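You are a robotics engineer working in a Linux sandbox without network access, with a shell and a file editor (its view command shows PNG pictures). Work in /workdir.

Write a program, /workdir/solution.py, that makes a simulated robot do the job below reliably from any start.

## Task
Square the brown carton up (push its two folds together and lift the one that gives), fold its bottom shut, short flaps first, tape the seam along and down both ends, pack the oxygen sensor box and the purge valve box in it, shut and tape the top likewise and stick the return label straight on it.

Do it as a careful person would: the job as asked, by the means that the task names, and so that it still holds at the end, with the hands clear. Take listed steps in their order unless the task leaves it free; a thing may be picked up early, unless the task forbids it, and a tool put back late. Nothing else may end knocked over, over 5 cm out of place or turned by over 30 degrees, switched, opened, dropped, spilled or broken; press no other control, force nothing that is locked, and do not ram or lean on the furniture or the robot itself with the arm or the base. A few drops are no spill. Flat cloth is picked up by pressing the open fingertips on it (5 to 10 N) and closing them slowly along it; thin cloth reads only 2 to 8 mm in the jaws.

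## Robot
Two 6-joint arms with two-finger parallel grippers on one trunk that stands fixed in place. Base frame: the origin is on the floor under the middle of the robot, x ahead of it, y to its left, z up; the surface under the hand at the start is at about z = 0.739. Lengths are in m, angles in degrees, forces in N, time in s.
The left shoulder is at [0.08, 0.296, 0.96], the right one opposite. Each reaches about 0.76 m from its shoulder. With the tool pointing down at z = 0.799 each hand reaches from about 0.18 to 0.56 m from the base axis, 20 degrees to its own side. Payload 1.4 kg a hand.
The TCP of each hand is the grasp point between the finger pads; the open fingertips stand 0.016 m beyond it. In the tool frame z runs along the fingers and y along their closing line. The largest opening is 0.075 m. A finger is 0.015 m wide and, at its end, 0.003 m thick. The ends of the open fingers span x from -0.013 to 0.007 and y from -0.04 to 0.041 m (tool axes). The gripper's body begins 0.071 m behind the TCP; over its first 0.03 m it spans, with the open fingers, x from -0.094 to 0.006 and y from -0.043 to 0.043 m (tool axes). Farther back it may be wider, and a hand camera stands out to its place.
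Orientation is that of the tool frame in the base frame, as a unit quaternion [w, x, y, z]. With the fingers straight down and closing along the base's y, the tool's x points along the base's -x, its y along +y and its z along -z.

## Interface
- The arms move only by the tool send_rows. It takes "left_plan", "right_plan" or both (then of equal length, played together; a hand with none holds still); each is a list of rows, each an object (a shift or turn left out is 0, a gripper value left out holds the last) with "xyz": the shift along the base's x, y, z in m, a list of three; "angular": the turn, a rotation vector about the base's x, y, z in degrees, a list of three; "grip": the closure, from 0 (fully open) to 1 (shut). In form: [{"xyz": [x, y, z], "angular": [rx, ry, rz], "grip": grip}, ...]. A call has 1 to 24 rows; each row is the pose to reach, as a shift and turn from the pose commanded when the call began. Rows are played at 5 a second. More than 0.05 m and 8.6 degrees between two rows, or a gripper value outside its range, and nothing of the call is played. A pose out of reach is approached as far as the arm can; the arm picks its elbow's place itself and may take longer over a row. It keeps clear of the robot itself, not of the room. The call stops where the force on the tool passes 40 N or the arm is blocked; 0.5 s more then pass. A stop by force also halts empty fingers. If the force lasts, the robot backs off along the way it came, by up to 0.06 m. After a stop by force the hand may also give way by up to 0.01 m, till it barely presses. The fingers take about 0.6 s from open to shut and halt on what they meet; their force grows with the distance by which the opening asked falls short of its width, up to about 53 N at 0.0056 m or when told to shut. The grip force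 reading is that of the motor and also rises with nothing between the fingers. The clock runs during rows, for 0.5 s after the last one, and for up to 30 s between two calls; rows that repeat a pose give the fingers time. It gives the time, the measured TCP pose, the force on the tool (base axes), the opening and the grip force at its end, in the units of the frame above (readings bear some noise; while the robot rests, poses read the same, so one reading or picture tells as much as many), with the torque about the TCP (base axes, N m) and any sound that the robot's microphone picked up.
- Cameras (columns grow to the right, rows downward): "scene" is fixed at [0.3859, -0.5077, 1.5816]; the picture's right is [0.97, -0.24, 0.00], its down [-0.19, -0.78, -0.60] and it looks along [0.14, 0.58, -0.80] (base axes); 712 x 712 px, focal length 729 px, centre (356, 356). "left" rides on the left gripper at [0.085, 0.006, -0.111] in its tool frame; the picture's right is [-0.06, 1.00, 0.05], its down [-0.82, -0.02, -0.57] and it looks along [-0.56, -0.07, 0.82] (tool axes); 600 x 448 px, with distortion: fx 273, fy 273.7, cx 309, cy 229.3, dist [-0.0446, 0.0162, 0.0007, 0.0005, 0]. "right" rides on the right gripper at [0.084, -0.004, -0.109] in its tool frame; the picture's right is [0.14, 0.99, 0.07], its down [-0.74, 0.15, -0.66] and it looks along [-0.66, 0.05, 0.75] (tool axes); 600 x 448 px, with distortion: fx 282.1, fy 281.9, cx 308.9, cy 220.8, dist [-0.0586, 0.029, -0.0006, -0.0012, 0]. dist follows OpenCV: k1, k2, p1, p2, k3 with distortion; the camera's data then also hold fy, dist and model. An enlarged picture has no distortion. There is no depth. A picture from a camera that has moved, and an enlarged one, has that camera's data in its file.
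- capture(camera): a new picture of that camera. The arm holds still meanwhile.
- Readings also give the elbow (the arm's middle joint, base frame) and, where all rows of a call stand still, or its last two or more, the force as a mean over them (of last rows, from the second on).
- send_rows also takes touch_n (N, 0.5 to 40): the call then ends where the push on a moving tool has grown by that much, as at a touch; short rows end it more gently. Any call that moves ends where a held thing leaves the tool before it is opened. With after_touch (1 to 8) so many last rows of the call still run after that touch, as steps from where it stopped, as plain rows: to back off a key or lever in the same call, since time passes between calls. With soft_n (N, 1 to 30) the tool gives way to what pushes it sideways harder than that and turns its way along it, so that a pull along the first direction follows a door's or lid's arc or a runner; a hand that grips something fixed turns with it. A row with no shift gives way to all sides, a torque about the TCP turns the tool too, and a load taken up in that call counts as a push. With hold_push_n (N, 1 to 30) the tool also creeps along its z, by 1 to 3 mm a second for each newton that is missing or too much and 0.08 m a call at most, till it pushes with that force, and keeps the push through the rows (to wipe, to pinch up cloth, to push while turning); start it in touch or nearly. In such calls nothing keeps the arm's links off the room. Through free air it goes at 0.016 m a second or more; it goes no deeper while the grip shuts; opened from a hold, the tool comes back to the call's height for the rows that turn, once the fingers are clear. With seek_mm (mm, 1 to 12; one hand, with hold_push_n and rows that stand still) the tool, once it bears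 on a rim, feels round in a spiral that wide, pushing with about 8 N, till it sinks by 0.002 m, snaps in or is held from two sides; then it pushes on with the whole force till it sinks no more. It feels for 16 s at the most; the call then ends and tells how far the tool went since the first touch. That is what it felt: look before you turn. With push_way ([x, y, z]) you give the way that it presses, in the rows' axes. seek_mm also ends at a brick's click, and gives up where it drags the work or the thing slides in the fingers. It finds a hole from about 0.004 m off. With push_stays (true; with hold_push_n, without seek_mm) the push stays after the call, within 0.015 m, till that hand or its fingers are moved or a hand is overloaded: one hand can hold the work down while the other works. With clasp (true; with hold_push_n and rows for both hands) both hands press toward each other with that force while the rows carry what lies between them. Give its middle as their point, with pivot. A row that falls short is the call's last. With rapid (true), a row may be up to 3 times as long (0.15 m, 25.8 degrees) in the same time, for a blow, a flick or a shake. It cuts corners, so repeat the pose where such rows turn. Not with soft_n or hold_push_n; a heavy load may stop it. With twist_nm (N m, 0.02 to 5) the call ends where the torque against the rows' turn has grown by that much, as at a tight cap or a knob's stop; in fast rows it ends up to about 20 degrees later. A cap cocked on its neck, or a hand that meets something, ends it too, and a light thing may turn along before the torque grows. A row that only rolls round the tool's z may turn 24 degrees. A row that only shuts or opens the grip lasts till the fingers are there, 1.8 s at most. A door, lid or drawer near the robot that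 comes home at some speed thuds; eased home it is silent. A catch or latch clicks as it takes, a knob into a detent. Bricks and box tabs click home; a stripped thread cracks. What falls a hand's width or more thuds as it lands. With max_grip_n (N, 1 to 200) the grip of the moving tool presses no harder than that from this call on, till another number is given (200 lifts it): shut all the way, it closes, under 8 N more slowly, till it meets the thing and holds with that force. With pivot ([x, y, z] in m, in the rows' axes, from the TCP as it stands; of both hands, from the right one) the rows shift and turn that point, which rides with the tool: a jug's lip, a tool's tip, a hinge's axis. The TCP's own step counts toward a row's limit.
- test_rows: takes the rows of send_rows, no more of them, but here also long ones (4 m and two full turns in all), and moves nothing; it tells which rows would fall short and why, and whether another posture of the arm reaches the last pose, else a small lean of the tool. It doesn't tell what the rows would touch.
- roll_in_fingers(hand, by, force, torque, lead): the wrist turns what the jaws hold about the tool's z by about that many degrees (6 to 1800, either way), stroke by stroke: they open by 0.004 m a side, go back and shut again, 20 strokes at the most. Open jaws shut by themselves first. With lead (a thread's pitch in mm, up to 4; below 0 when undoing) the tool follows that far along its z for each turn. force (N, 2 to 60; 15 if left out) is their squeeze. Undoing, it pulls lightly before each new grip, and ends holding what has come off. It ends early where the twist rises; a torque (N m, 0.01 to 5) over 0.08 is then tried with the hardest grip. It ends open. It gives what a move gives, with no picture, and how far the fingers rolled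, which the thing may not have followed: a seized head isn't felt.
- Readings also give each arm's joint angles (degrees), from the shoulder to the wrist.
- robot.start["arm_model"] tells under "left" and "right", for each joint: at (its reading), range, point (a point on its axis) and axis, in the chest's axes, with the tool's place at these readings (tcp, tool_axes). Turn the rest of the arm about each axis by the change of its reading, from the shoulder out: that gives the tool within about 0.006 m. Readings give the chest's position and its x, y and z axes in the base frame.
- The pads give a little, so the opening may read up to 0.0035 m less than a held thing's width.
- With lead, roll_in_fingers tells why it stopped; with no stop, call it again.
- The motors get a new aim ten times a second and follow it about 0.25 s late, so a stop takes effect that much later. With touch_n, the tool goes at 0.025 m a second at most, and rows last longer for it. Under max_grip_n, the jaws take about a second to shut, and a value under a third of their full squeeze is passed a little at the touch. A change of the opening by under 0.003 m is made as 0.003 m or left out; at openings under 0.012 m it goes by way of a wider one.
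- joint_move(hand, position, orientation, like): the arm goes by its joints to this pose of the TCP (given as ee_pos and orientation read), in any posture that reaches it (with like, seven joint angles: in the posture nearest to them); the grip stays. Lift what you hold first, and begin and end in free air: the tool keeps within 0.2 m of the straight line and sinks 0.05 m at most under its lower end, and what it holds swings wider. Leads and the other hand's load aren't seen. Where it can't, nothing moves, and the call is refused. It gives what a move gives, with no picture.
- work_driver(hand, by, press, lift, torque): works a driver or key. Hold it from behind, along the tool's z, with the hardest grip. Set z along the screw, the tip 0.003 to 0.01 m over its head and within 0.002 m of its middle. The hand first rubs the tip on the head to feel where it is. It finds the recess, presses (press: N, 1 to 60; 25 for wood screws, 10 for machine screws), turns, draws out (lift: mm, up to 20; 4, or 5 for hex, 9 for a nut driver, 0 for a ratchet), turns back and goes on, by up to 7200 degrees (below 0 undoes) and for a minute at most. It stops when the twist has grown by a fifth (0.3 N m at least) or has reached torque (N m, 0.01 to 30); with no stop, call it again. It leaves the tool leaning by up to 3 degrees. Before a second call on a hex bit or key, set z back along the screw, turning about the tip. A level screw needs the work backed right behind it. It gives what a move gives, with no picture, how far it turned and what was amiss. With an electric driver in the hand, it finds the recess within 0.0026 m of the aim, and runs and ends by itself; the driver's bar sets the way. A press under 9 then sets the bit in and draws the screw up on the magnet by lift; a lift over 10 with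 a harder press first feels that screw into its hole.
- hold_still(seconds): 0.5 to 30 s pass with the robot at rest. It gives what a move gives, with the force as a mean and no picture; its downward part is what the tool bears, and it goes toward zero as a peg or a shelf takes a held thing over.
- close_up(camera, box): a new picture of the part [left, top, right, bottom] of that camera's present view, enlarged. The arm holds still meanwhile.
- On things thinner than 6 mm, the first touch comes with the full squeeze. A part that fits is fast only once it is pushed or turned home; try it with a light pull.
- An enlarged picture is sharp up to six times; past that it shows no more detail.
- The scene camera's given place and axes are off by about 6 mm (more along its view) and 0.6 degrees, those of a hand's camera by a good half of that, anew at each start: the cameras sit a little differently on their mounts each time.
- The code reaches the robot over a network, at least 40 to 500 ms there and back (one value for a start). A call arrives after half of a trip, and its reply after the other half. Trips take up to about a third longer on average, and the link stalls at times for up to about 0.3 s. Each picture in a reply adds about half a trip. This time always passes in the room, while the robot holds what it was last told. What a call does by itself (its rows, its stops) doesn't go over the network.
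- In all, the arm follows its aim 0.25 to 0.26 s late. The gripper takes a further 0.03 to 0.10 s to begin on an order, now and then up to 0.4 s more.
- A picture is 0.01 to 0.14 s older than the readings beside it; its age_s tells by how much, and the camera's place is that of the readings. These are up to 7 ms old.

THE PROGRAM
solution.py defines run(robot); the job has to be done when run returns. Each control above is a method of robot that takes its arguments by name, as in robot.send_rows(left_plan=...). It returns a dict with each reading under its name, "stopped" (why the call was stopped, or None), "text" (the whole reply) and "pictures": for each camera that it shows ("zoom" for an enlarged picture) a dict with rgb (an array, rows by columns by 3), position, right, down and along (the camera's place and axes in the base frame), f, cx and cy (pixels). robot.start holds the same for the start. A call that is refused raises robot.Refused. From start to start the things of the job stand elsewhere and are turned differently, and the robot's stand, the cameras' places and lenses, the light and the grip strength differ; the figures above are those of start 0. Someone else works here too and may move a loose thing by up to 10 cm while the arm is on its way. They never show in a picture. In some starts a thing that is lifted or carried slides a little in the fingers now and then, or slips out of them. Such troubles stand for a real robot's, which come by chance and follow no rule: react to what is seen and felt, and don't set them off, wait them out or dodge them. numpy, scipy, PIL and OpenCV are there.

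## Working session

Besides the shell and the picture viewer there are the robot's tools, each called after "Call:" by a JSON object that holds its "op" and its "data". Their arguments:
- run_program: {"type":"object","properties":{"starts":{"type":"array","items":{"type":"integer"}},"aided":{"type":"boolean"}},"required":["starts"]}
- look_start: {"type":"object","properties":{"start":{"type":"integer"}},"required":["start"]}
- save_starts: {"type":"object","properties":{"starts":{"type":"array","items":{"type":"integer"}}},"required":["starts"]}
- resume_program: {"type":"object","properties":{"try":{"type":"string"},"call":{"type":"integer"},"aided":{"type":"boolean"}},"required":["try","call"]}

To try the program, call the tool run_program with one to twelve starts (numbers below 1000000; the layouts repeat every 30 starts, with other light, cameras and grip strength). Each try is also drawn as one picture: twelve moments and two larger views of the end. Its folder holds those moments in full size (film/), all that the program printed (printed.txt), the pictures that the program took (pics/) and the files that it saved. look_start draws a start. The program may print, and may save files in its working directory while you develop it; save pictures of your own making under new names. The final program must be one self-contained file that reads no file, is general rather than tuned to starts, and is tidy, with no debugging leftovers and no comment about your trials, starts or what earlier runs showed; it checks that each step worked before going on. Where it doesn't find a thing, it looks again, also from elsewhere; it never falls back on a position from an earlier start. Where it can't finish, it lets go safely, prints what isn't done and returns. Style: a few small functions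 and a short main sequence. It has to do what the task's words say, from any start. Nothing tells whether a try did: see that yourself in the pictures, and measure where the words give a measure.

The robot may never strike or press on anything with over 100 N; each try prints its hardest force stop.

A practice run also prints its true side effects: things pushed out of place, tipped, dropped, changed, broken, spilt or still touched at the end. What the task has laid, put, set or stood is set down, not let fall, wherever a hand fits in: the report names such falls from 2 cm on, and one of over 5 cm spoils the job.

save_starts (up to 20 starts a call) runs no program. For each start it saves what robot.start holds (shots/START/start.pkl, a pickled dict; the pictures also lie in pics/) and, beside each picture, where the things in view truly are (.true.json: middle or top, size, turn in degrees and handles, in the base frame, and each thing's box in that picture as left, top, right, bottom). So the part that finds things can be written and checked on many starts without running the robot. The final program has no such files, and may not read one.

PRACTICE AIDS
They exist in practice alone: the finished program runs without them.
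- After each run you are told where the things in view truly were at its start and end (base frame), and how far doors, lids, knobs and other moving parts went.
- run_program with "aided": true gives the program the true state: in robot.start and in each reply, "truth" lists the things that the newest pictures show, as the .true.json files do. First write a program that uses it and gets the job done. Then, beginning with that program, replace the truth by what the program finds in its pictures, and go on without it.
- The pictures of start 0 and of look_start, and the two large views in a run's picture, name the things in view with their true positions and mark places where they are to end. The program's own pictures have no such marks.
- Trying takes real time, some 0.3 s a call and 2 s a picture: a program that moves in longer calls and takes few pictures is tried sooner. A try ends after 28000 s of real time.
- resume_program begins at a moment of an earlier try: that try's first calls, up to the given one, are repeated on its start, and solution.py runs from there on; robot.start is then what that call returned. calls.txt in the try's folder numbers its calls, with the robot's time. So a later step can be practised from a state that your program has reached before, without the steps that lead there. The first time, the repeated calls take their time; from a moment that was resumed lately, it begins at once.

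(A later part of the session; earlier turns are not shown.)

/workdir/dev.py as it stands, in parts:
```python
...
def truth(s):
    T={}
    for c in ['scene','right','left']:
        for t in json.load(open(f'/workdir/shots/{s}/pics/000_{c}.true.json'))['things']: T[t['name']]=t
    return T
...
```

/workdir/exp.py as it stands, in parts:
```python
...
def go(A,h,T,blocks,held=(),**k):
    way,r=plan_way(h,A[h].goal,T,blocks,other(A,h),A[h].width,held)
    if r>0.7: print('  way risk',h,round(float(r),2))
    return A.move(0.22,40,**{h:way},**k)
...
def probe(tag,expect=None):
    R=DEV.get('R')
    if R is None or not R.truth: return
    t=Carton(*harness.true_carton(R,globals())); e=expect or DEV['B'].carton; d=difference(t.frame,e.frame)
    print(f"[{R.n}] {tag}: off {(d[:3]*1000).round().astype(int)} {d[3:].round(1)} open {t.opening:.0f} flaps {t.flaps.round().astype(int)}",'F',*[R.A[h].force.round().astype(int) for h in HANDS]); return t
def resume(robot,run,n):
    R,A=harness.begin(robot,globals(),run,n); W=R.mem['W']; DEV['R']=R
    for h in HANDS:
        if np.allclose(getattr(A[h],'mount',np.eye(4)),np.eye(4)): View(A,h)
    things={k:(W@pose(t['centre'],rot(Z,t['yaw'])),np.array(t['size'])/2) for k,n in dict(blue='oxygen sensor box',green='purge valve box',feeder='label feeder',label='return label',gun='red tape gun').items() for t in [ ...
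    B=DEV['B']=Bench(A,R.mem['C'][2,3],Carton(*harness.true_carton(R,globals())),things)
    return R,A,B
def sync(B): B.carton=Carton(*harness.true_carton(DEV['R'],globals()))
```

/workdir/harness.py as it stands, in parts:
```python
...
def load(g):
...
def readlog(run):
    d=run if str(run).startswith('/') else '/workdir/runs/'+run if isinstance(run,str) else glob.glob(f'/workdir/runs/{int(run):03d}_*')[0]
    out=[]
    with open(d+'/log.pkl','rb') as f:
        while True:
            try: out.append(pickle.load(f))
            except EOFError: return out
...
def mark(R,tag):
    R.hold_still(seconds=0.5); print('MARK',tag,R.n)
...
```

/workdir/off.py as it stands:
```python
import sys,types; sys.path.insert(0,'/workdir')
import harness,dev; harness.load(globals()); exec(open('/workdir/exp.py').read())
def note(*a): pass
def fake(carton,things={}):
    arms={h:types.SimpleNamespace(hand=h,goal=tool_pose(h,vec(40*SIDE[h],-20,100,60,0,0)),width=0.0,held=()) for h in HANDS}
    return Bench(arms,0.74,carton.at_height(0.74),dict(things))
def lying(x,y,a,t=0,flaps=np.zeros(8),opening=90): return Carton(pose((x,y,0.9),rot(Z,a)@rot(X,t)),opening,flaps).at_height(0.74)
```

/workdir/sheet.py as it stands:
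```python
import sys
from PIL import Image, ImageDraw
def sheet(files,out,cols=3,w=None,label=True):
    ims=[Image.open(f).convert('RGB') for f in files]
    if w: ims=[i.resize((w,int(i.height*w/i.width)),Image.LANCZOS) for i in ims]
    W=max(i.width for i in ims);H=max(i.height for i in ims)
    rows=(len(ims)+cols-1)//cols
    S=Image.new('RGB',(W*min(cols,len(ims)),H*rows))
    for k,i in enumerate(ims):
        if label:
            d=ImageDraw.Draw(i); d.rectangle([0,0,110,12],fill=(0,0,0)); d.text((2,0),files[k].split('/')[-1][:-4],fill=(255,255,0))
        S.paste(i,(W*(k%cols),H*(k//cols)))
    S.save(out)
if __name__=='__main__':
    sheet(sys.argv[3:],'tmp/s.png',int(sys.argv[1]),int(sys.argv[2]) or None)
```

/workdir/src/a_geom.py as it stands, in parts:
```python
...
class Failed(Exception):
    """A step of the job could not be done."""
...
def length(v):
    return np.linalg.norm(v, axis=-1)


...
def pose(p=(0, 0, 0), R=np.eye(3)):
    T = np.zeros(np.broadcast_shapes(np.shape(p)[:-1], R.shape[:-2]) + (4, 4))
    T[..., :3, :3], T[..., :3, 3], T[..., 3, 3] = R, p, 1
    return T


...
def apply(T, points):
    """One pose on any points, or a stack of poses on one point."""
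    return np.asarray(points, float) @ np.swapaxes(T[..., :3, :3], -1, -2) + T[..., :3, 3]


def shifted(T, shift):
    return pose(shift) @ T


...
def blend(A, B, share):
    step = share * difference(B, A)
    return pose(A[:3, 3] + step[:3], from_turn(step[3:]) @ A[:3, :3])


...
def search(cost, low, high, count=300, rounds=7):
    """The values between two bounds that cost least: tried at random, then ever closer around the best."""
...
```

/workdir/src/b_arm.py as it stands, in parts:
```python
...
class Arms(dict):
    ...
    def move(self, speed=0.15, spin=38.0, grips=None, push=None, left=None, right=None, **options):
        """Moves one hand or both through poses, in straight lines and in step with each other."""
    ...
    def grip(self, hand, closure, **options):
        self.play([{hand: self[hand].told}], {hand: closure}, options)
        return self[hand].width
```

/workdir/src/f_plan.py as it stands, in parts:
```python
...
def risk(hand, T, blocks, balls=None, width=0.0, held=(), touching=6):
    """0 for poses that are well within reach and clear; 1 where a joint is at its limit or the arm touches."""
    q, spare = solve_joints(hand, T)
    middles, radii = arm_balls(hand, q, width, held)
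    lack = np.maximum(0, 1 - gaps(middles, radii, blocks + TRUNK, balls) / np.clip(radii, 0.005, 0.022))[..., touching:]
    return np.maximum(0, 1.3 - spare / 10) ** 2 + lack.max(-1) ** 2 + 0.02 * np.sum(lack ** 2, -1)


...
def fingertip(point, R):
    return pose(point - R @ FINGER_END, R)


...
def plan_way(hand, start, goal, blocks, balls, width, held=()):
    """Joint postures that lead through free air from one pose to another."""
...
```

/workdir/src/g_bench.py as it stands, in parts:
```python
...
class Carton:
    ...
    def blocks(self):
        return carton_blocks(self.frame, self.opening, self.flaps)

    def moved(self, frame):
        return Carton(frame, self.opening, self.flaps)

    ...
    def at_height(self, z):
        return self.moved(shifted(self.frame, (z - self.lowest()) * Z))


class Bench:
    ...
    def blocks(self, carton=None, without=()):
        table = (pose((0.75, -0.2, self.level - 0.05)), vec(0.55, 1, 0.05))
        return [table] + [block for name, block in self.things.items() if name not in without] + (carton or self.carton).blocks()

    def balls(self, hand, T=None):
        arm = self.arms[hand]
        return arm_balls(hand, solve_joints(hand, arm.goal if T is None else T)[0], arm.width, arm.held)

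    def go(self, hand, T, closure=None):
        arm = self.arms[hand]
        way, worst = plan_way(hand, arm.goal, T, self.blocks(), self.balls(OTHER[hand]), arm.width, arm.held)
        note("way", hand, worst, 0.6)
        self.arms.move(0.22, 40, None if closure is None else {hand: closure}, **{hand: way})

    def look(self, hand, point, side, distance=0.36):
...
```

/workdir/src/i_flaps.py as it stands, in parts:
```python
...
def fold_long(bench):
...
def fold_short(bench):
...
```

```bash
cd /workdir && cat > lg.py <<'E'
import sys
exec(open('/workdir/off.py').read())
run=sys.argv[1]; run=int(run) if run.isdigit() else run
a,b=int(sys.argv[2]),int(sys.argv[3])
for l in harness.readlog(run):
    r=l['reply']
    if a<=l['n']<=b and 'left_ee_pos' in r:
        tips=[]
        for h in HANDS:
            arm=Arm.__new__(Arm); arm.__dict__.update(l['arms'][h]); arm.note(r); p=apply(arm.at(),arm.end); tips.append((p,((p-apply(arm.goal,arm.end))*1000).round().astype(int),arm.force.round().astype(int),round(arm.width,3)))
        print(l['n'],l['name'][:4],r.get('t'),*tips[0],'|',*tips[1],'d %.3f'%length(tips[0][0]-tips[1][0]),[ (k,v) for k,v in r.items() if not k.startswith(('left','right','chest','t','pic','stop'))] or '')
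E
python3 lg.py 43 80 90; python3 lg.py 40 80 100
```

```text
80 send 149.4 [0.53  0.167 0.894] [ 85 -13  70] [1 0 1] 0.0 | [ 0.42  -0.267  0.894] [1 0 3] [ 0  0 -2] 0.0 d 0.448 
81 send 151.7 [0.441 0.18  0.822] [-4 -1 -2] [-5 -2  1] 0.0 | [ 0.42  -0.267  0.894] [1 0 3] [-1  0  0] 0.0 d 0.453 
82 send 156.0 [0.44  0.18  0.822] [-4  0 -2] [-3 -2  1] 0.0 | [ 0.416 -0.109  0.826] [0 0 1] [ 3 -1 -1] 0.0 d 0.290 
83 send 157.0 [0.441 0.161 0.823] [-1  0 -1] [ 5  3 -2] 0.0 | [ 0.417 -0.089  0.824] [-1  0 -1] [ 3 -2 -1] 0.0 d 0.251 
84 send 157.9 [0.44  0.159 0.826] [-2 -1  2] [-3  1  1] 0.0 | [ 0.414 -0.089  0.824] [-3  0 -1] [-2 -3 -1] 0.0 d 0.250 
85 send 160.9 [0.44  0.157 0.942] [-3 -3 -2] [ 2  2 -2] 0.0 | [ 0.415 -0.081  0.949] [-2  8  4] [-2  1 -1] 0.0 d 0.240 
86 send 163.2 [0.38  0.083 0.948] [ 2 -4  4] [ 4  1 -1] 0.0 | [ 0.455 -0.136  0.948] [-8 12  4] [-5  2 -1] 0.0 d 0.232 
87 send 164.6 [0.38  0.077 0.935] [  3 -11  24] [0 0 7] 0.0 | [ 0.455 -0.136  0.914] [-9 13  4] [0 0 0] 0.0 d 0.226 
88 send 165.5 [0.378 0.08  0.925] [ 1 -7 15] [ 0 -2  5] 0.0 | [ 0.463 -0.147  0.911] [-1  1  1] [-1  0  0] 0.0 d 0.243 
89 send 166.6 [0.366 0.114 0.912] [-1 -2  2] [ 4 -3 -2] 0.0 | [ 0.475 -0.177  0.91 ] [1 0 0] [ 1 -1  1] 0.0 d 0.310 
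80 send 149.1 [0.485 0.184 0.902] [40  2 78] [-1 -1  1] 0.0 | [ 0.42  -0.267  0.892] [0 0 0] [-1  0 -2] 0.0 d 0.455 
81 send 151.2 [0.444 0.182 0.824] [0 0 0] [-5 -3  1] 0.0 | [ 0.42  -0.267  0.892] [0 0 0] [-1  0 -1] 0.0 d 0.454 
82 send 156.0 [0.444 0.182 0.824] [0 0 0] [-4  0  2] 0.0 | [ 0.415 -0.11   0.823] [ 0  0 -1] [ 2  0 -3] 0.0 d 0.293 
83 send 157.1 [0.442 0.162 0.824] [-1  0  0] [ 5  3 -1] 0.0 | [ 0.416 -0.089  0.824] [-1  0  0] [-2 -2  3] 0.0 d 0.253 
84 send 158.0 [0.44  0.16  0.824] [-2 -2  0] [ 2  4 -1] 0.0 | [ 0.416 -0.088  0.825] [-2  2  0] [ 1 -3  2] 0.0 d 0.249 
86 send 159.7 [0.435 0.134 0.863] [-3 -3 -2] [2 2 0] 0.0 | [ 0.41  -0.112  0.866] [-2  3  0] [-1 -1 -2] 0.0 d 0.247 
88 send 161.4 [0.433 0.109 0.897] [-2 -3 -2] [ 4  4 -1] 0.0 | [ 0.408 -0.138  0.899] [-1  2 -1] [ 0  0 -2] 0.0 d 0.248 
90 send 163.1 [0.431 0.083 0.919] [-3 -3 -3] [-1  2  0] 0.0 | [ 0.407 -0.163  0.921] [-1  3 -2] [-1 -1 -2] 0.0 d 0.247 
92 send 164.6 [0.433 0.058 0.929] [-2 -3 -2] [ 4  3 -2] 0.0 | [ 0.408 -0.189  0.931] [-1  3 -1] [ 1 -2  0] 0.0 d 0.248 
94 send 166.3 [0.437 0.006 0.939] [-4 -3 -1] [-4  4  0] 0.0 | [ 0.414 -0.24   0.941] [-1  3  0] [-3  2 -1] 0.0 d 0.247 
96 send 167.8 [0.438 0.005 0.911] [-2 -3  1] [0 3 1] 0.0 | [ 0.415 -0.241  0.912] [-1  3  1] [ 1 -3  0] 0.0 d 0.247 
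98 send 168.9 [0.438 0.006 0.909] [-2 -2 -2] [-2  1  1] 0.0 | [ 0.414 -0.244  0.909] [-1  0 -2] [ 1 -1  0] 0.0 d 0.251 
99 send 169.9 [0.445 0.039 0.91 ] [1 1 0] [2 0 1] 0.0 | [ 0.413 -0.275  0.911] [ 1 -1  0] [-3  2  0] 0.0 d 0.316 
```

```bash
cd /workdir && cat >> src/h_turn.py <<'E'


def plan_pinch(bench, goal, hand):
    """Poses that scoop up the edge of the lying tube's upper flap and tip the tube over its far edge onto its end."""
    carton, edge = bench.carton, vec(0, -DEEP / 2 - FLAP, (SHORT + BOARD) / 2)
    end = carton.moved(goal).at_height(bench.level)

    def tipped(base, angle, about):
        stage = base.moved(base.frame @ pose(about, rot(X, angle)) @ pose(-about))
        return stage.at_height(bench.level)

    raised, leant = tipped(carton, -52, edge), tipped(end, 32, -edge)
    stages = [tipped(carton, -SCOOP, edge), raised] \
        + [carton.moved(blend(raised.frame, leant.frame, share)).at_height(bench.level + 0.012) for share in (0.1, 0.5, 0.9)] \
        + [leant, tipped(end, 16, -edge), end]

    def poses(x):
        grasp = fingertip(edge + 0.028 * Y, rot(Z, x[..., 0]) @ aim(Y, X) @ rot(Z, 180 * (x[..., 1] > 0)))
        path = [stage.frame @ grasp for stage in stages]
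        return [shifted(path[0], apply(carton.frame, edge) - apply(stages[0].frame, edge))] + path

    def cost(x):
        return sum(risk(hand, T, blocks, None, 0.03, (), 24) for T, blocks in zip(poses(x), scenes)) + (x[:, 0] / 150) ** 2

    scenes = [bench.blocks(stage) for stage in [carton] + stages]
    x, worst = search(cost, (-65, -1), (65, 1), 60, 4)
    note("pinch %s" % x.round(1), hand, worst)
    return worst, hand, poses(x)


SCOOP = 33.0


def stand_on_end(bench, goal):
    arms, carton = bench.arms, bench.carton
    _, hand, path = min(plan_pinch(bench, goal, hand) for hand in HANDS)
    slope = carton.frame[:3, :3] @ rot(X, -SCOOP)
    ready = shifted(path[0], 0.014 * slope[:, 2])
    bench.go(hand, shifted(ready, -0.05 * slope[:, 1]), 0.35)
    arms.move(0.08, **{hand: [ready, shifted(ready, 0.025 * Z)]})
    probe("scooped")
    arms.move(0.08, grips={hand: 1}, **{hand: shifted(path[0], 0.06 * Z)})
    print(arms[hand].width); probe("pinched")
    for T in path[1:]:
        arms.move(0.1, 30, **{hand: T})
        probe("turn", carton.moved(goal).at_height(bench.level))
    arms.grip(hand, 0.6)
    arms.move(**{hand: shifted(path[-1], 0.045 * Z)})
    bench.carton = carton.moved(goal).at_height(bench.level)
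    probe("stood")
E
cat >> off.py <<'E'
def layout(s):
    T=dev.truth(s); c=T.get('brown carton')
    if not c: return None
    things={k:(pose((*t['centre'][:2],0.74+t['size'][2]/2),rot(Z,t['yaw'])),np.array(t['size'])/2) for k,n in dict(blue='oxygen sensor box',green='purge valve box',feeder='label feeder',gun='red tape gun').items() for t in [T.get(n)] if t}
    return c['centre'][0],c['centre'][1],c['yaw'],things
E
cat > tmp/t.py <<'E'
exec(open('/workdir/off.py').read())
def note(*a): print(a[0],a[1],round(float(a[2]),2),end=' ')
for s in range(20):
    L=layout(s)
    if not L: continue
    B=fake(lying(*L[:3])); print(s,L[:3],end=' ')
    for h in HANDS: plan_pinch(B,pose((0.42,-0.03,0.9),rot(Z,-70)@rot(X,-90)),h)
    print()
E
python3 tmp/t.py
```

```text
0 (0.465, -0.003, -92.0) pinch [-37.   0.] left 0.25 pinch [54. -1.] right 12.08 
1 (0.448, -0.204, -108.0) pinch [-37.   0.] left 0.25 pinch [53.7 -1. ] right 15.15 
3 (0.403, -0.101, -103.0) pinch [-37.2   0.3] left 0.3 pinch [51.8 -1. ] right 13.98 
4 (0.398, -0.053, -48.0) pinch [-38.4   0.9] left 0.78 pinch [16.1  1. ] right 15.12 
5 (0.525, -0.103, -85.0) pinch [-37.   0.] left 0.25 pinch [54. -1.] right 12.08 
6 (0.445, -0.18, -89.0) pinch [-37.   0.] left 0.25 pinch [54.3 -0.9] right 13.18 
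7 (0.489, -0.193, -66.0) pinch [-53.8   0.2] left 0.89 pinch [16.1  1. ] right 15.12 
8 (0.373, -0.16, -93.0) pinch [-37.3   0.8] left 1.8 pinch [54.2 -0.2] right 18.05 
9 (0.528, -0.239, -83.0) pinch [-53.7   0.8] left 0.89 pinch [37.5 -0.8] right 14.93 
10 (0.459, -0.231, -85.0) pinch [-39.8   0.1] left 0.74 pinch [40.  -0.8] right 14.86 
11 (0.537, -0.267, -120.0) pinch [-53.7   0.2] left 0.93 pinch [54.2 -0.5] right 12.1 
12 (0.463, -0.114, -104.0) pinch [-37.   0.] left 0.25 pinch [54.1 -0.2] right 12.59 
13 (0.509, -0.089, -84.0) pinch [-37.   0.] left 0.25 pinch [54. -1.] right 12.08 
14 (0.369, -0.229, -82.0) pinch [-38.5   0.1] left 2.59 pinch [17.4  0.9] right 16.62 
15 (0.438, -0.138, -101.0) pinch [-37.   0.] left 0.25 pinch [53.7 -1. ] right 14.36 
16 (0.414, -0.117, -79.0) pinch [-37.   0.] left 0.25 pinch [54.2 -0.3] right 13.32 
17 (0.479, -0.044, -67.0) pinch [-37.   0.] left 0.25 pinch [54.  -0.7] right 12.09 
18 (0.405, -0.146, -97.0) pinch [-37.1   0.3] left 0.33 pinch [53.2 -0.1] right 16.45 
19 (0.497, -0.099, -108.0) pinch [-37.   0.] left 0.25 pinch [54. -1.] right 12.08 
```

```bash
cd /workdir && cat > solution.py <<'E'
import sys; sys.path.insert(0,'/workdir')
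import harness,dev; harness.load(globals()); exec(open('/workdir/exp.py').read())
def run(robot):
    R,A,B=resume(robot,'019_start0',74)
    A.move(left=shifted(A['left'].goal,(-0.03,0,0.02)),right=shifted(A['right'].goal,(0,-0.05,0.1))); sync(B)
    stand_on_end(B,pose((0.42,-0.03,0.9),rot(Z,-70)@rot(X,-90))); sync(B); mark(R,'standing')
    if B.carton.frame[2,1]>-0.99: return
    fold_short(B); sync(B); mark(R,'short')
    if B.carton.flaps[1]<80: return
    fold_long(B); sync(B); mark(R,'long')
E
```

```text
(no output)
```

Call:
{"op": "resume_program", "data": {"try": "019_start0", "call": 74, "aided": true}}

```text
start 0: the program ran to its end; ended at 166 s after 31 calls; force stops 0; side effects: none; picture: runs/044_start0/film.png
truly, at the start (base frame, m): brown carton middle [0.465, -0.003, 0.741], turned -92.0 degrees; oxygen sensor box middle [0.473, 0.309, 0.757], turned 55.0 degrees; brown carton inside top [0.42, -0.001, 0.827], turned -92.0 degrees; purge valve box middle [0.351, 0.18, 0.76], turned -25.0 degrees; return label middle [0.58, 0.249, 0.814], turned -88.0 degrees; brown carton front bottom flap middle [0.371, 0.001, 0.741], turned to 0.0 degrees (shut 90.0, open 0.0); brown carton left bottom flap middle [0.376, 0.036, 0.748], turned to 0.0 degrees (shut 90.0, open 0.0); brown carton back bottom flap middle [0.364, -0.168, 0.751], turned to 0.0 degrees (shut 90.0, open 0.0); brown carton right bottom flap middle [0.366, -0.204, 0.744], turned to -0.0 degrees (shut 90.0, open 0.0); brown carton left wall middle [0.466, 0.033, 0.748], turned to 2.0 degrees (shut 90.0, open 0.0); brown carton back wall middle [0.458, -0.172, 0.751], turned to 178.0 degrees (shut 90.0, open 0.0); brown carton right wall middle [0.456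, -0.208, 0.744], turned to 2.0 degrees (shut 90.0, open 0.0); brown carton left top flap middle [0.556, 0.029, 0.748], turned to 0.0 degrees (shut 90.0, open 0.0); brown carton front top flap middle [0.558, -0.006, 0.741], turned to 0.0 degrees (shut 90.0, open 0.0); brown carton back top flap middle [0.551, -0.176, 0.751], turned to 0.0 degrees (shut 90.0, open 0.0); label feeder middle [0.606, 0.25, 0.776], turned -88.0 degrees
truly, at the end (base frame, m): brown carton middle [0.51, 0.027, 0.741], turned -100.0 degrees; oxygen sensor box middle [0.473, 0.309, 0.757], turned 55.0 degrees; purge valve box middle [0.357, 0.227, 0.76], turned -2.0 degrees; return label middle [0.58, 0.249, 0.814], turned -88.0 degrees; brown carton back wall middle [0.51, 0.03, 0.914], turned to 89.2 degrees (shut 90.0, open 0.0); brown carton back bottom flap middle [0.418, 0.046, 0.915], turned to -0.6 degrees (shut 90.0, open 0.0); brown carton back top flap middle [0.603, 0.014, 0.915], turned to -0.9 degrees (shut 90.0, open 0.0); red tape gun middle [0.543, -0.431, 0.768], turned 33.0 degrees; brown carton right wall middle [0.489, -0.091, 0.828], turned to 90.8 degrees (shut 90.0, open 0.0); brown carton right bottom flap middle [0.4, -0.077, 0.828], turned to -1.3 degrees (shut 90.0, open 0.0); brown carton right top flap middle [0.578, -0.107, 0.828], turned to -0.0 degrees (shut 90.0, open 0.0); brown carton left wall middle [0.531, 0.149, 0.828], turned to 90.8 degrees (shut 90.0, open 0.0); brown carton left bottom flap middle [0.442, 0.163, 0.828], turned to 1.3 degrees (shut 90.0, open 0.0); brown carton front bottom flap middle [0.417, 0.044, 0.741], turned to 0.8 degrees (shut 90.0, open 0.0); brown carton front top flap middle [0.602, 0.011, 0.742], turned to 1.1 degrees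 (shut 90.0, open 0.0); label feeder middle [0.606, 0.25, 0.776], turned -88.0 degrees
truly, parts that move: brown carton front bottom flap turns from 90 (shut) to 0 (open) degrees: 0 at the start, 0 to 0.8 on the way, 0.8 at the end; brown carton left bottom flap turns from 90 (shut) to 0 (open) degrees: 0 at the start, 0 to 1.3 on the way, 1.3 at the end; brown carton back bottom flap turns from 90 (shut) to 0 (open) degrees: 0 at the start, -1.2 to 0 on the way, -0.6 at the end; brown carton right bottom flap turns from 90 (shut) to 0 (open) degrees: -0 at the start, -1.3 to -0 on the way, -1.3 at the end; brown carton left wall turns from 90 (shut) to 0 (open) degrees: 2 at the start, 2 to 90.8 on the way, 90.8 at the end; brown carton back wall turns from 90 (shut) to 0 (open) degrees: 178 at the start, 88.2 to 178 on the way, 89.2 at the end; brown carton right wall turns from 90 (shut) to 0 (open) degrees: 2 at the start, 2 to 91.8 on the way, 90.8 at the end; brown carton left top flap turns from 90 (shut) to 0 (open) degrees: 0 at the start, 0 to 0 on the way, 0 at the end
  pinch [-36.4   0. ] left 0.22
  pinch [53.5 -0.1] right 11.22
[82] scooped: off [12  9  1] [ 0.3  0.6 -4.6] open 91 flaps [ 1 -1 -1  1  1  0 -1 10] F [-1 -1 -4] [ 2 -2  0]
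0.0
[84] pinched: off [37  6  0] [ 0.  -0.  -3.1] open 91 flaps [ 1 -1 -1  1  1  0 -1 10] F [ 1  0 -1] [ 2  0 -1]
[86] turn: off [ 85  68 -48] [  8.7 -90.4 -22.5] open 91 flaps [ 1 -1 -1  1  1  0 -1 10] F [-1  1 -3] [ 2 -1  0]
[88] turn: off [ 85  68 -48] [  8.7 -90.4 -22.5] open 91 flaps [ 1 -1 -1  1  1  0 -1 10] F [-2  1 -2] [ 1  0 -1]
[90] turn: off [ 85  68 -48] [  8.7 -90.4 -22.5] open 91 flaps [ 1 -1 -1  1  1  0 -1 10] F [-1  2 -2] [ 2 -1 -1]
[92] turn: off [ 85  68 -48] [  8.7 -90.4 -22.5] open 91 flaps [ 1 -1 -1  1  1  0 -1 10] F [-3  4 -4] [ 2  0 -1]
[94] turn: off [ 85  68 -48] [  8.7 -90.4 -22.5] open 91 flaps [ 1 -1 -1  1  1  0 -1 10] F [-1  3 -2] [ 2 -1 -1]
[96] turn: off [ 85  68 -48] [  8.7 -90.4 -22.5] open 91 flaps [ 1 -1 -1  1  1  0 -1 10] F [-1  3 -3] [1 0 1]
[98] turn: off [ 85  68 -48] [  8.7 -90.4 -22.5] open 91 flaps [ 1 -1 -1  1  1  0 -1 10] F [-4  4 -3] [ 1 -1  0]
[100] turn: off [ 85  68 -48] [  8.7 -90.4 -22.5] open 91 flaps [ 1 -1 -1  1  1  0 -1 10] F [ 0 -1  0] [2 0 0]
[103] stood: off [ 85  68 -48] [  8.7 -90.4 -22.5] open 91 flaps [ 1 -1 -1  1  1  0 -1 10] F [ 4 -1  2] [ 2 -1 -1]
MARK standing 105
```

```bash
cd /workdir && python3 sheet.py 3 500 $(ls runs/044_start0/pics/*scene.png | sed -n 2,4p) && sed -i 's/^SCOOP = 33.0/SCOOP = 18.0/; s/edge + 0.028 \* Y, rot/edge + vec(-0.015, 0.028, 0), rot/; s/search(cost, (-65, -1), (65, 1), 60, 4)/search(cost, (-75, -1), (75, 1), 60, 4)/' src/h_turn.py && sed -i 's/for h in HANDS: plan_pinch/for h in HANDS[:1]: plan_pinch/' tmp/t.py && python3 tmp/t.py
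```

```text
0 (0.465, -0.003, -92.0) pinch [-35.7   0.8] left 0.17 
1 (0.448, -0.204, -108.0) pinch [-36.1   0.9] left 0.06 
3 (0.403, -0.101, -103.0) pinch [-43.6   0.3] left 0.48 
4 (0.398, -0.053, -48.0) pinch [-41.3   0.9] left 1.2 
5 (0.525, -0.103, -85.0) pinch [-36.1   0.9] left 0.06 
6 (0.445, -0.18, -89.0) pinch [-42.3   0.4] left 0.31 
7 (0.489, -0.193, -66.0) pinch [-48.7   1. ] left 0.11 
8 (0.373, -0.16, -93.0) pinch [-38.7   0.4] left 5.27 
9 (0.528, -0.239, -83.0) pinch [-47.7   0.9] left 0.1 
10 (0.459, -0.231, -85.0) pinch [-41.6   0.6] left 0.17 
11 (0.537, -0.267, -120.0) pinch [-49.1   0.2] left 0.16 
12 (0.463, -0.114, -104.0) pinch [-36.1   0.9] left 0.06 
13 (0.509, -0.089, -84.0) pinch [-36.1   0.9] left 0.06 
14 (0.369, -0.229, -82.0) pinch [-39.4   0.4] left 5.33 
15 (0.438, -0.138, -101.0) pinch [-35.8   0.5] left 0.16 
16 (0.414, -0.117, -79.0) pinch [-35.8   0.3] left 1.05 
17 (0.479, -0.044, -67.0) pinch [-36.2   0.4] left 0.06 
18 (0.405, -0.146, -97.0) pinch [-44.3   0.2] left 0.74 
19 (0.497, -0.099, -108.0) pinch [-36.1   0.9] left 0.06 
```

View /workdir/tmp/s.png

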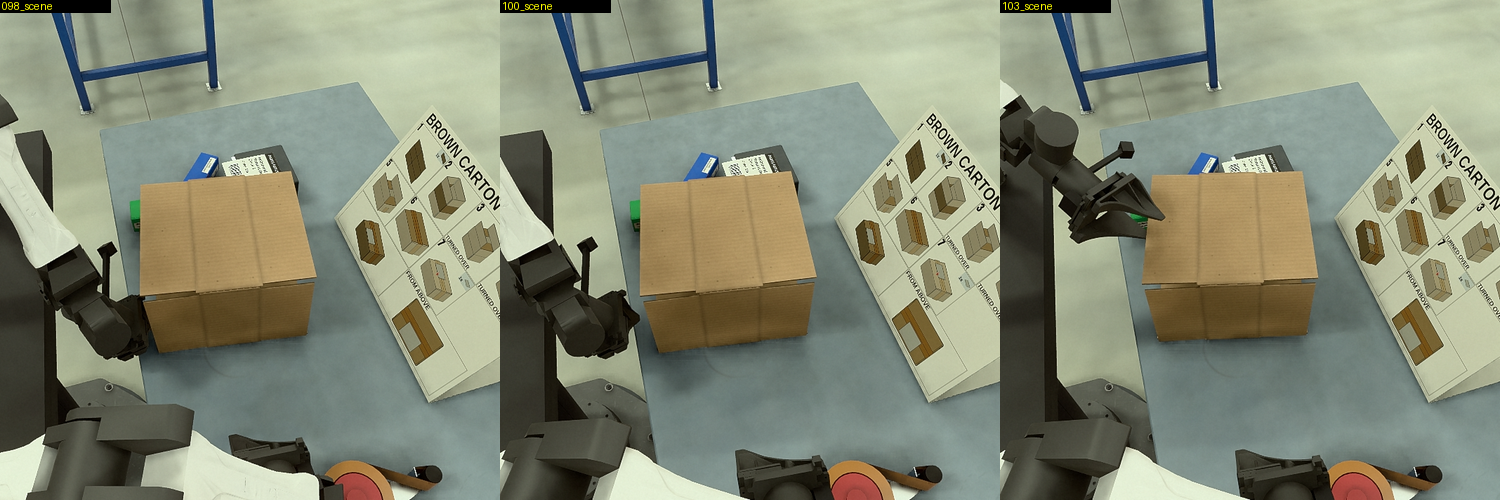

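```bash
cd /workdir && python3 - <<'E'
s=open('src/h_turn.py').read()
s=s.replace('''    print(arms[hand].width); probe("pinched")
''','''    print(arms[hand].width); t=probe("pinched")
    if t.frame[2,1]>-0.1: return
''')
open('src/h_turn.py','w').write(s)
E
```

```text
(no output)
```

Call:
{"op": "resume_program", "data": {"try": "019_start0", "call": 74, "aided": true}}

```text
start 0: the program ran to its end; ended at 191 s after 44 calls; force stops 0; side effects: none; picture: runs/045_start0/film.png
truly, at the start (base frame, m): brown carton middle [0.465, -0.003, 0.741], turned -92.0 degrees; oxygen sensor box middle [0.473, 0.309, 0.757], turned 55.0 degrees; brown carton inside top [0.42, -0.001, 0.827], turned -92.0 degrees; purge valve box middle [0.351, 0.18, 0.76], turned -25.0 degrees; return label middle [0.58, 0.249, 0.814], turned -88.0 degrees; brown carton front bottom flap middle [0.371, 0.001, 0.741], turned to 0.0 degrees (shut 90.0, open 0.0); brown carton left bottom flap middle [0.376, 0.036, 0.748], turned to 0.0 degrees (shut 90.0, open 0.0); brown carton back bottom flap middle [0.364, -0.168, 0.751], turned to 0.0 degrees (shut 90.0, open 0.0); brown carton right bottom flap middle [0.366, -0.204, 0.744], turned to -0.0 degrees (shut 90.0, open 0.0); brown carton left wall middle [0.466, 0.033, 0.748], turned to 2.0 degrees (shut 90.0, open 0.0); brown carton back wall middle [0.458, -0.172, 0.751], turned to 178.0 degrees (shut 90.0, open 0.0); brown carton right wall middle [0.456, -0.208, 0.744], turned to 2.0 degrees (shut 90.0, open 0.0); brown carton left top flap middle [0.556, 0.029, 0.748], turned to 0.0 degrees (shut 90.0, open 0.0); brown carton front top flap middle [0.558, -0.006, 0.741], turned to 0.0 degrees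 (shut 90.0, open 0.0); brown carton back top flap middle [0.551, -0.176, 0.751], turned to 0.0 degrees (shut 90.0, open 0.0); label feeder middle [0.606, 0.25, 0.776], turned -88.0 degrees
truly, at the end (base frame, m): brown carton middle [0.456, -0.017, 0.912], turned 3.0 degrees; oxygen sensor box middle [0.473, 0.309, 0.757], turned 55.0 degrees; purge valve box middle [0.357, 0.227, 0.76], turned -2.0 degrees; return label middle [0.58, 0.249, 0.814], turned -88.0 degrees; brown carton front top flap middle [0.461, -0.11, 0.911], turned to 1.7 degrees (shut 90.0, open 0.0); brown carton front bottom flap middle [0.45, 0.077, 0.909], turned to 3.7 degrees (shut 90.0, open 0.0); brown carton left bottom flap middle [0.342, 0.066, 0.826], turned to -1.2 degrees (shut 90.0, open 0.0); brown carton left top flap middle [0.356, -0.113, 0.826], turned to 2.7 degrees (shut 90.0, open 0.0); brown carton right top flap middle [0.597, -0.098, 0.827], turned to 0.0 degrees (shut 90.0, open 0.0); brown carton left wall middle [0.349, -0.023, 0.826], turned to 79.9 degrees (shut 90.0, open 0.0); brown carton back top flap middle [0.491, -0.109, 0.742], turned to 1.1 degrees (shut 90.0, open 0.0); brown carton right wall middle [0.592, -0.008, 0.827], turned to 79.9 degrees (shut 90.0, open 0.0); brown carton right bottom flap middle [0.587, 0.081, 0.827], turned to -1.0 degrees (shut 90.0, open 0.0); brown carton back bottom flap middle [0.479, 0.079, 0.742], turned to 1.1 degrees (shut 90.0, open 0.0); red tape gun middle [0.543, -0.431, 0.768], turned 33.0 degrees; brown carton back wall middle [0.485, -0.015, 0.741], turned to 100.1 degrees (shut 90.0, open 0.0)
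truly, parts that move: brown carton front bottom flap turns from 90 (shut) to 0 (open) degrees: 0 at the start, 0 to 16.4 on the way, 3.7 at the end; brown carton left bottom flap turns from 90 (shut) to 0 (open) degrees: 0 at the start, -1.2 to 1.3 on the way, -1.2 at the end; brown carton back bottom flap turns from 90 (shut) to 0 (open) degrees: 0 at the start, -6.4 to 3 on the way, 1.1 at the end; brown carton right bottom flap turns from 90 (shut) to 0 (open) degrees: -0 at the start, -1.3 to -0 on the way, -1 at the end; brown carton left wall turns from 90 (shut) to 0 (open) degrees: 2 at the start, 2 to 88.8 on the way, 79.9 at the end; brown carton back wall turns from 90 (shut) to 0 (open) degrees: 178 at the start, 88.2 to 178 on the way, 100.1 at the end; brown carton right wall turns from 90 (shut) to 0 (open) degrees: 2 at the start, 2 to 91.8 on the way, 79.9 at the end; brown carton left top flap turns from 90 (shut) to 0 (open) degrees: 0 at the start, 0 to 3 on the way, 2.7 at the end
  pinch [-34.4   0.5] left 0.64
  pinch [34.4 -0.6] right 16.11
[82] scooped: off [-6 12  4] [ 0.4  2.  -6.1] open 90 flaps [ 1 -1 -1  1  0  0 -1 10] F [ 0 -2 -3] [0 0 0]
0.0027
[84] pinched: off [-20  13  25] [ 0.6 12.  -5.3] open 90 flaps [ 1 -1 -6  1  2  0 -1 10] F [ 0  0 -3] [-1  1 -2]
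[86] turn: off [ 19  79 -16] [  5.4 -74.4 -26.1] open 90 flaps [ 1 -1 -2  1  2  0 -1 10] F [ 0 -1 -2] [0 0 0]
[88] turn: off [-50  85  27] [  0.2 -46.9 -26.4] open 89 flaps [ 1 -1 -6  1  2  0 -1 10] F [-2  2 -3] [-1  1 -1]
[90] turn: off [-68  81  30] [  0.9 -39.7 -24.5] open 89 flaps [ 1 -1 -2  1  2  0 -1 10] F [-1  2 -2] [ 0  0 -1]
[92] turn: off [-75  47  31] [  4.  -36.5 -14.3] open 85 flaps [ 1 -1 -2  1  2  0 -1  3] F [-1  3 -3] [-1  0 -2]
[94] turn: off [-83   8  31] [  6.9 -33.8  -4.9] open 84 flaps [ 1 -1 -2  1  2  0 -1  3] F [-2  5 -3] [ 0  1 -1]
[96] turn: off [-77   5  30] [  7.8 -33.5  -2.5] open 81 flaps [ 1 -1  0  1  2  0 -1  3] F [-2  5 -1] [-2  0  0]
[98] turn: off [-29  22  29] [  0.6 -17.2  -2. ] open 80 flaps [ 1 -1  3  1  2  0 -1  3] F [-3  4  0] [ 0 -1 -2]
[100] turn: off [-11  28  11] [-5.6  0.2 -0.3] open 79 flaps [ 1 -1  2  1  1  0  1  3] F [-7  2  0] [ 0  1 -2]
[103] stood: off [-13  22  -1] [-0.  -0.   0.2] open 80 flaps [ 1 -1  1  1  1  0  1  3] F [ 0 -1  0] [ 0  0 -2]
MARK standing 105
  way left 1.29
[106] STOPPED stopped in row 9 (left hand): the held thing left the tool; the commanded pose is now the measured one
[113] bent: off [ 57   1 -49] [-80.3  51.5  57.6] open 78 flaps [16 -1  1 -1  2  0  1  3] F [-1 -3 19] [-6  4 18]
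[116] short: off [ 59   1 -49] [-80.4  51.4  57.6] open 80 flaps [ 4 -1  1 -1  2  0  1  3] F [ 0 -1 -2] [-6  2 -2]
MARK short 118
```

```bash
cd /workdir && python3 - <<'E'
s=open('src/h_turn.py').read()
s=s.replace("at_height(bench.level + 0.012) for share in (0.1, 0.5, 0.9)]","at_height(bench.level + 0.03) for share in (0, 0.5, 1)]").replace("vec(-0.015, 0.028, 0)","0.028 * Y")
s=s.replace('''    arms.move(0.08, **{hand: [ready,''','''    probe("ready")
    arms.move(0.08, **{hand: [ready,''')
s=s.replace('''    for T in path[1:]:
        arms.move(0.1, 30, **{hand: T})
        probe("turn", carton.moved(goal).at_height(bench.level))
''','''    arms.move(0.1, 30, **{hand: path[1:6]})
    probe("turn", carton.moved(goal).at_height(bench.level))
    arms.move(0.08, 25, **{hand: path[6:]})
''')
open('src/h_turn.py','w').write(s)
s=open('src/g_bench.py').read()
s=s.replace('''        way, worst = plan_way(hand, arm.goal, T, self.blocks(), self.balls(OTHER[hand]), arm.width, arm.held)
        note("way", hand, worst, 0.6)
        self.arms.move(0.22, 40, None if closure is None else {hand: closure}, **{hand: way})
''','''        for _ in range(2):
            way, worst = plan_way(hand, arm.goal, T, self.blocks(), self.balls(OTHER[hand]), arm.width, arm.held)
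            note("way", hand, worst, 0.6)
            if not self.arms.move(0.22, 40, None if closure is None else {hand: closure}, **{hand: way}):
                return
        raise Failed(f"the {hand} arm's way is blocked")
''')
open('src/g_bench.py','w').write(s)
E
sed -i 's/(-0.03,0,0.02)/(-0.07,0,0.05)/' solution.py
```

```text
(no output)
```

Call:
{"op": "resume_program", "data": {"try": "019_start0", "call": 74, "aided": true}}

```text
start 0: the program ran to its end; ended at 190 s after 34 calls; force stops 0; side effects: ship carton left top is still touched; picture: runs/046_start0/film.png
truly, at the start (base frame, m): brown carton middle [0.465, -0.003, 0.741], turned -92.0 degrees; oxygen sensor box middle [0.473, 0.309, 0.757], turned 55.0 degrees; brown carton inside top [0.42, -0.001, 0.827], turned -92.0 degrees; purge valve box middle [0.351, 0.18, 0.76], turned -25.0 degrees; return label middle [0.58, 0.249, 0.814], turned -88.0 degrees; brown carton front bottom flap middle [0.371, 0.001, 0.741], turned to 0.0 degrees (shut 90.0, open 0.0); brown carton left bottom flap middle [0.376, 0.036, 0.748], turned to 0.0 degrees (shut 90.0, open 0.0); brown carton back bottom flap middle [0.364, -0.168, 0.751], turned to 0.0 degrees (shut 90.0, open 0.0); brown carton right bottom flap middle [0.366, -0.204, 0.744], turned to -0.0 degrees (shut 90.0, open 0.0); brown carton left wall middle [0.466, 0.033, 0.748], turned to 2.0 degrees (shut 90.0, open 0.0); brown carton back wall middle [0.458, -0.172, 0.751], turned to 178.0 degrees (shut 90.0, open 0.0); brown carton right wall middle [0.456, -0.208, 0.744], turned to 2.0 degrees (shut 90.0, open 0.0); brown carton left top flap middle [0.556, 0.029, 0.748], turned to 0.0 degrees (shut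 90.0, open 0.0); brown carton front top flap middle [0.558, -0.006, 0.741], turned to 0.0 degrees (shut 90.0, open 0.0); brown carton back top flap middle [0.551, -0.176, 0.751], turned to 0.0 degrees (shut 90.0, open 0.0); label feeder middle [0.606, 0.25, 0.776], turned -88.0 degrees
truly, at the end (base frame, m): brown carton middle [0.323, 0.06, 0.934], turned -34.0 degrees; oxygen sensor box middle [0.473, 0.309, 0.757], turned 55.0 degrees; purge valve box middle [0.357, 0.227, 0.76], turned -2.0 degrees; return label middle [0.58, 0.249, 0.814], turned -88.0 degrees; brown carton front bottom flap middle [0.376, 0.138, 0.945], turned to 0.7 degrees (shut 90.0, open 0.0); brown carton left bottom flap middle [0.284, 0.206, 0.868], turned to 1.1 degrees (shut 90.0, open 0.0); brown carton left wall middle [0.233, 0.133, 0.857], turned to 81.1 degrees (shut 90.0, open 0.0); brown carton front top flap middle [0.271, -0.016, 0.922], turned to 1.2 degrees (shut 90.0, open 0.0); brown carton right bottom flap middle [0.487, 0.071, 0.85], turned to -1.3 degrees (shut 90.0, open 0.0); brown carton back bottom flap middle [0.398, 0.147, 0.776], turned to 3.2 degrees (shut 90.0, open 0.0); brown carton right wall middle [0.436, -0.002, 0.839], turned to 81.1 degrees (shut 90.0, open 0.0); brown carton right top flap middle [0.385, -0.076, 0.829], turned to 0.0 degrees (shut 90.0, open 0.0); brown carton left top flap middle [0.185, 0.058, 0.847], turned to 3.1 degrees (shut 90.0, open 0.0); brown carton back wall middle [0.346, 0.07, 0.762], turned to 98.9 degrees (shut 90.0, open 0.0); red tape gun middle [0.543, -0.431, 0.768], turned 33.0 degrees; label feeder middle [0.606, 0.25, 0.776], turned -88.0 degrees
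truly, parts that move: brown carton front bottom flap turns from 90 (shut) to 0 (open) degrees: 0 at the start, 0 to 0.7 on the way, 0.7 at the end; brown carton left bottom flap turns from 90 (shut) to 0 (open) degrees: 0 at the start, 0 to 1.3 on the way, 1.1 at the end; brown carton back bottom flap turns from 90 (shut) to 0 (open) degrees: 0 at the start, -5.4 to 13.2 on the way, 3.2 at the end; brown carton right bottom flap turns from 90 (shut) to 0 (open) degrees: -0 at the start, -1.3 to -0 on the way, -1.3 at the end; brown carton left wall turns from 90 (shut) to 0 (open) degrees: 2 at the start, 2 to 89.2 on the way, 81.1 at the end; brown carton back wall turns from 90 (shut) to 0 (open) degrees: 178 at the start, 88.2 to 178 on the way, 98.9 at the end; brown carton right wall turns from 90 (shut) to 0 (open) degrees: 2 at the start, 2 to 91.8 on the way, 81.1 at the end; brown carton left top flap turns from 90 (shut) to 0 (open) degrees: 0 at the start, 0 to 3.2 on the way, 3.1 at the end
  pinch [-36.    0.3] left 0.67
  pinch [53.5 -0.6] right 12.06
[82] ready: off [0 0 0] [0. 0. 0.] open 92 flaps [ 1 -1 -1  1  0  0 -1 10] F [ 2 -2  1] [ 2 -2  0]
[84] scooped: off [-3  1  4] [ 0.3  1.6 -1.6] open 90 flaps [ 1 -1 -1  1  0  0 -1 10] F [ 0 -1 -3] [ 2  0 -1]
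0.0027
[86] pinched: off [-19   2  24] [ 1.6 12.3 -1.4] open 90 flaps [ 1 -1 -5  1  2  0 -1 10] F [ 1  0 -3] [ 2 -1  0]
[88] turn: off [-80 -21  45] [ 10.9 -31.3  -1.3] open 89 flaps [ 1 -1 -2  1  1  0 -1  3] F [-1  4 -3] [ 2  0 -1]
[92] stood: off [-3  4 -1] [-0.  -0.   0.1] open 87 flaps [ 1 -1  0  1  1  0  0  3] F [ 4 -2  1] [ 2 -1  0]
MARK standing 94
  way left 1.07
[95] STOPPED stopped in row 19 (left hand): the held thing left the tool; the commanded pose is now the measured one
[103] bent: off [-71  99 -30] [-52.3  75.8  36. ] open 86 flaps [ 1 -1 13  1  1  0  1  3] F [-2 -2 14] [ 0  0 -1]
[106] short: off [-87  97 -27] [-50.1  68.3  33.4] open 81 flaps [ 1 -1  3  1  1  0  2  3] F [ 2 -1  2] [-5  1 -2]
MARK short 108
```

```bash
cd /workdir && python3 lg.py 46 85 97; cat > sheet_last.py <<'E'
E
rm sheet_last.py; ls runs/046_start0/pics/*.png | tr '\n' ' '; ls runs/046_start0/film
```

```text
85 send 153.7 [0.359 0.044 0.962] [0 1 0] [ 1  0 -3] 0.003 | [ 0.421 -0.318  0.893] [ 1 -1  1] [ 2 -1  0] 0.0 d 0.374 
87 send 157.6 [ 0.351 -0.051  1.059] [-3  3 -8] [-1  4 -3] 0.003 | [ 0.421 -0.318  0.893] [ 1 -1  1] [ 2  0 -1] 0.0 d 0.322 
89 send 161.3 [0.499 0.    0.987] [-2  1  6] [-6  2 -2] 0.003 | [ 0.421 -0.318  0.893] [ 1 -1  1] [1 0 0] 0.0 d 0.341 
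90 send 162.4 [ 0.501 -0.001  0.985] [0 0 3] [-4  1 -2] 0.03 | [ 0.421 -0.318  0.893] [ 1 -1  1] [ 1 -1 -1] 0.0 d 0.340 
91 send 163.7 [0.494 0.003 1.009] [ -7   3 -17] [ 4 -2  1] 0.03 | [ 0.421 -0.318  0.893] [ 1 -1  1] [ 2 -1  0] 0.0 d 0.349 
94 hold 165.3 [0.495 0.004 1.009] [ -7   4 -17] [ 1 -2  0] 0.03 | [ 0.421 -0.318  0.893] [ 1 -1  1] [ 2 -1  0] 0.0 d 0.349 
95 send 170.6 [0.426 0.192 0.96 ] [ 59  78 -15] [3 0 0] 0.0 | [ 0.421 -0.318  0.893] [ 1 -1  1] [ 2  1 -2] 0.0 d 0.514 
96 send 173.0 [0.367 0.115 0.975] [0 1 0] [3 0 2] 0.0 | [ 0.421 -0.317  0.893] [1 0 1] [0 0 0] 0.0 d 0.443 
97 send 177.0 [0.367 0.115 0.975] [0 1 0] [4 0 2] 0.0 | [ 0.464 -0.162  0.969] [-2  3 -7] [-7 -1 -3] 0.0 d 0.293 
runs/046_start0/pics/095_scene.png runs/046_start0/pics/096_left.png runs/046_start0/pics/097_right.png runs/046_start0/pics/098_scene.png runs/046_start0/pics/100_scene.png runs/046_start0/pics/103_scene.png runs/046_start0/pics/105_scene.png runs/046_start0/pics/107_scene.png runs/046_start0/pics/109_scene.png runs/046_start0/pics/113_scene.png runs/046_start0/pics/114_scene.png runs/046_start0/pics/126_scene.png runs/046_start0/pics/129_scene.png runs/046_start0/pics/130_scene.png 00_140s.png
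01_141s.png
02_143s.png
03_150s.png
04_153s.png
05_158s.png
06_164s.png
07_173s.png
08_183s.png
09_185s.png
10_189s.png
11_190s.png
```

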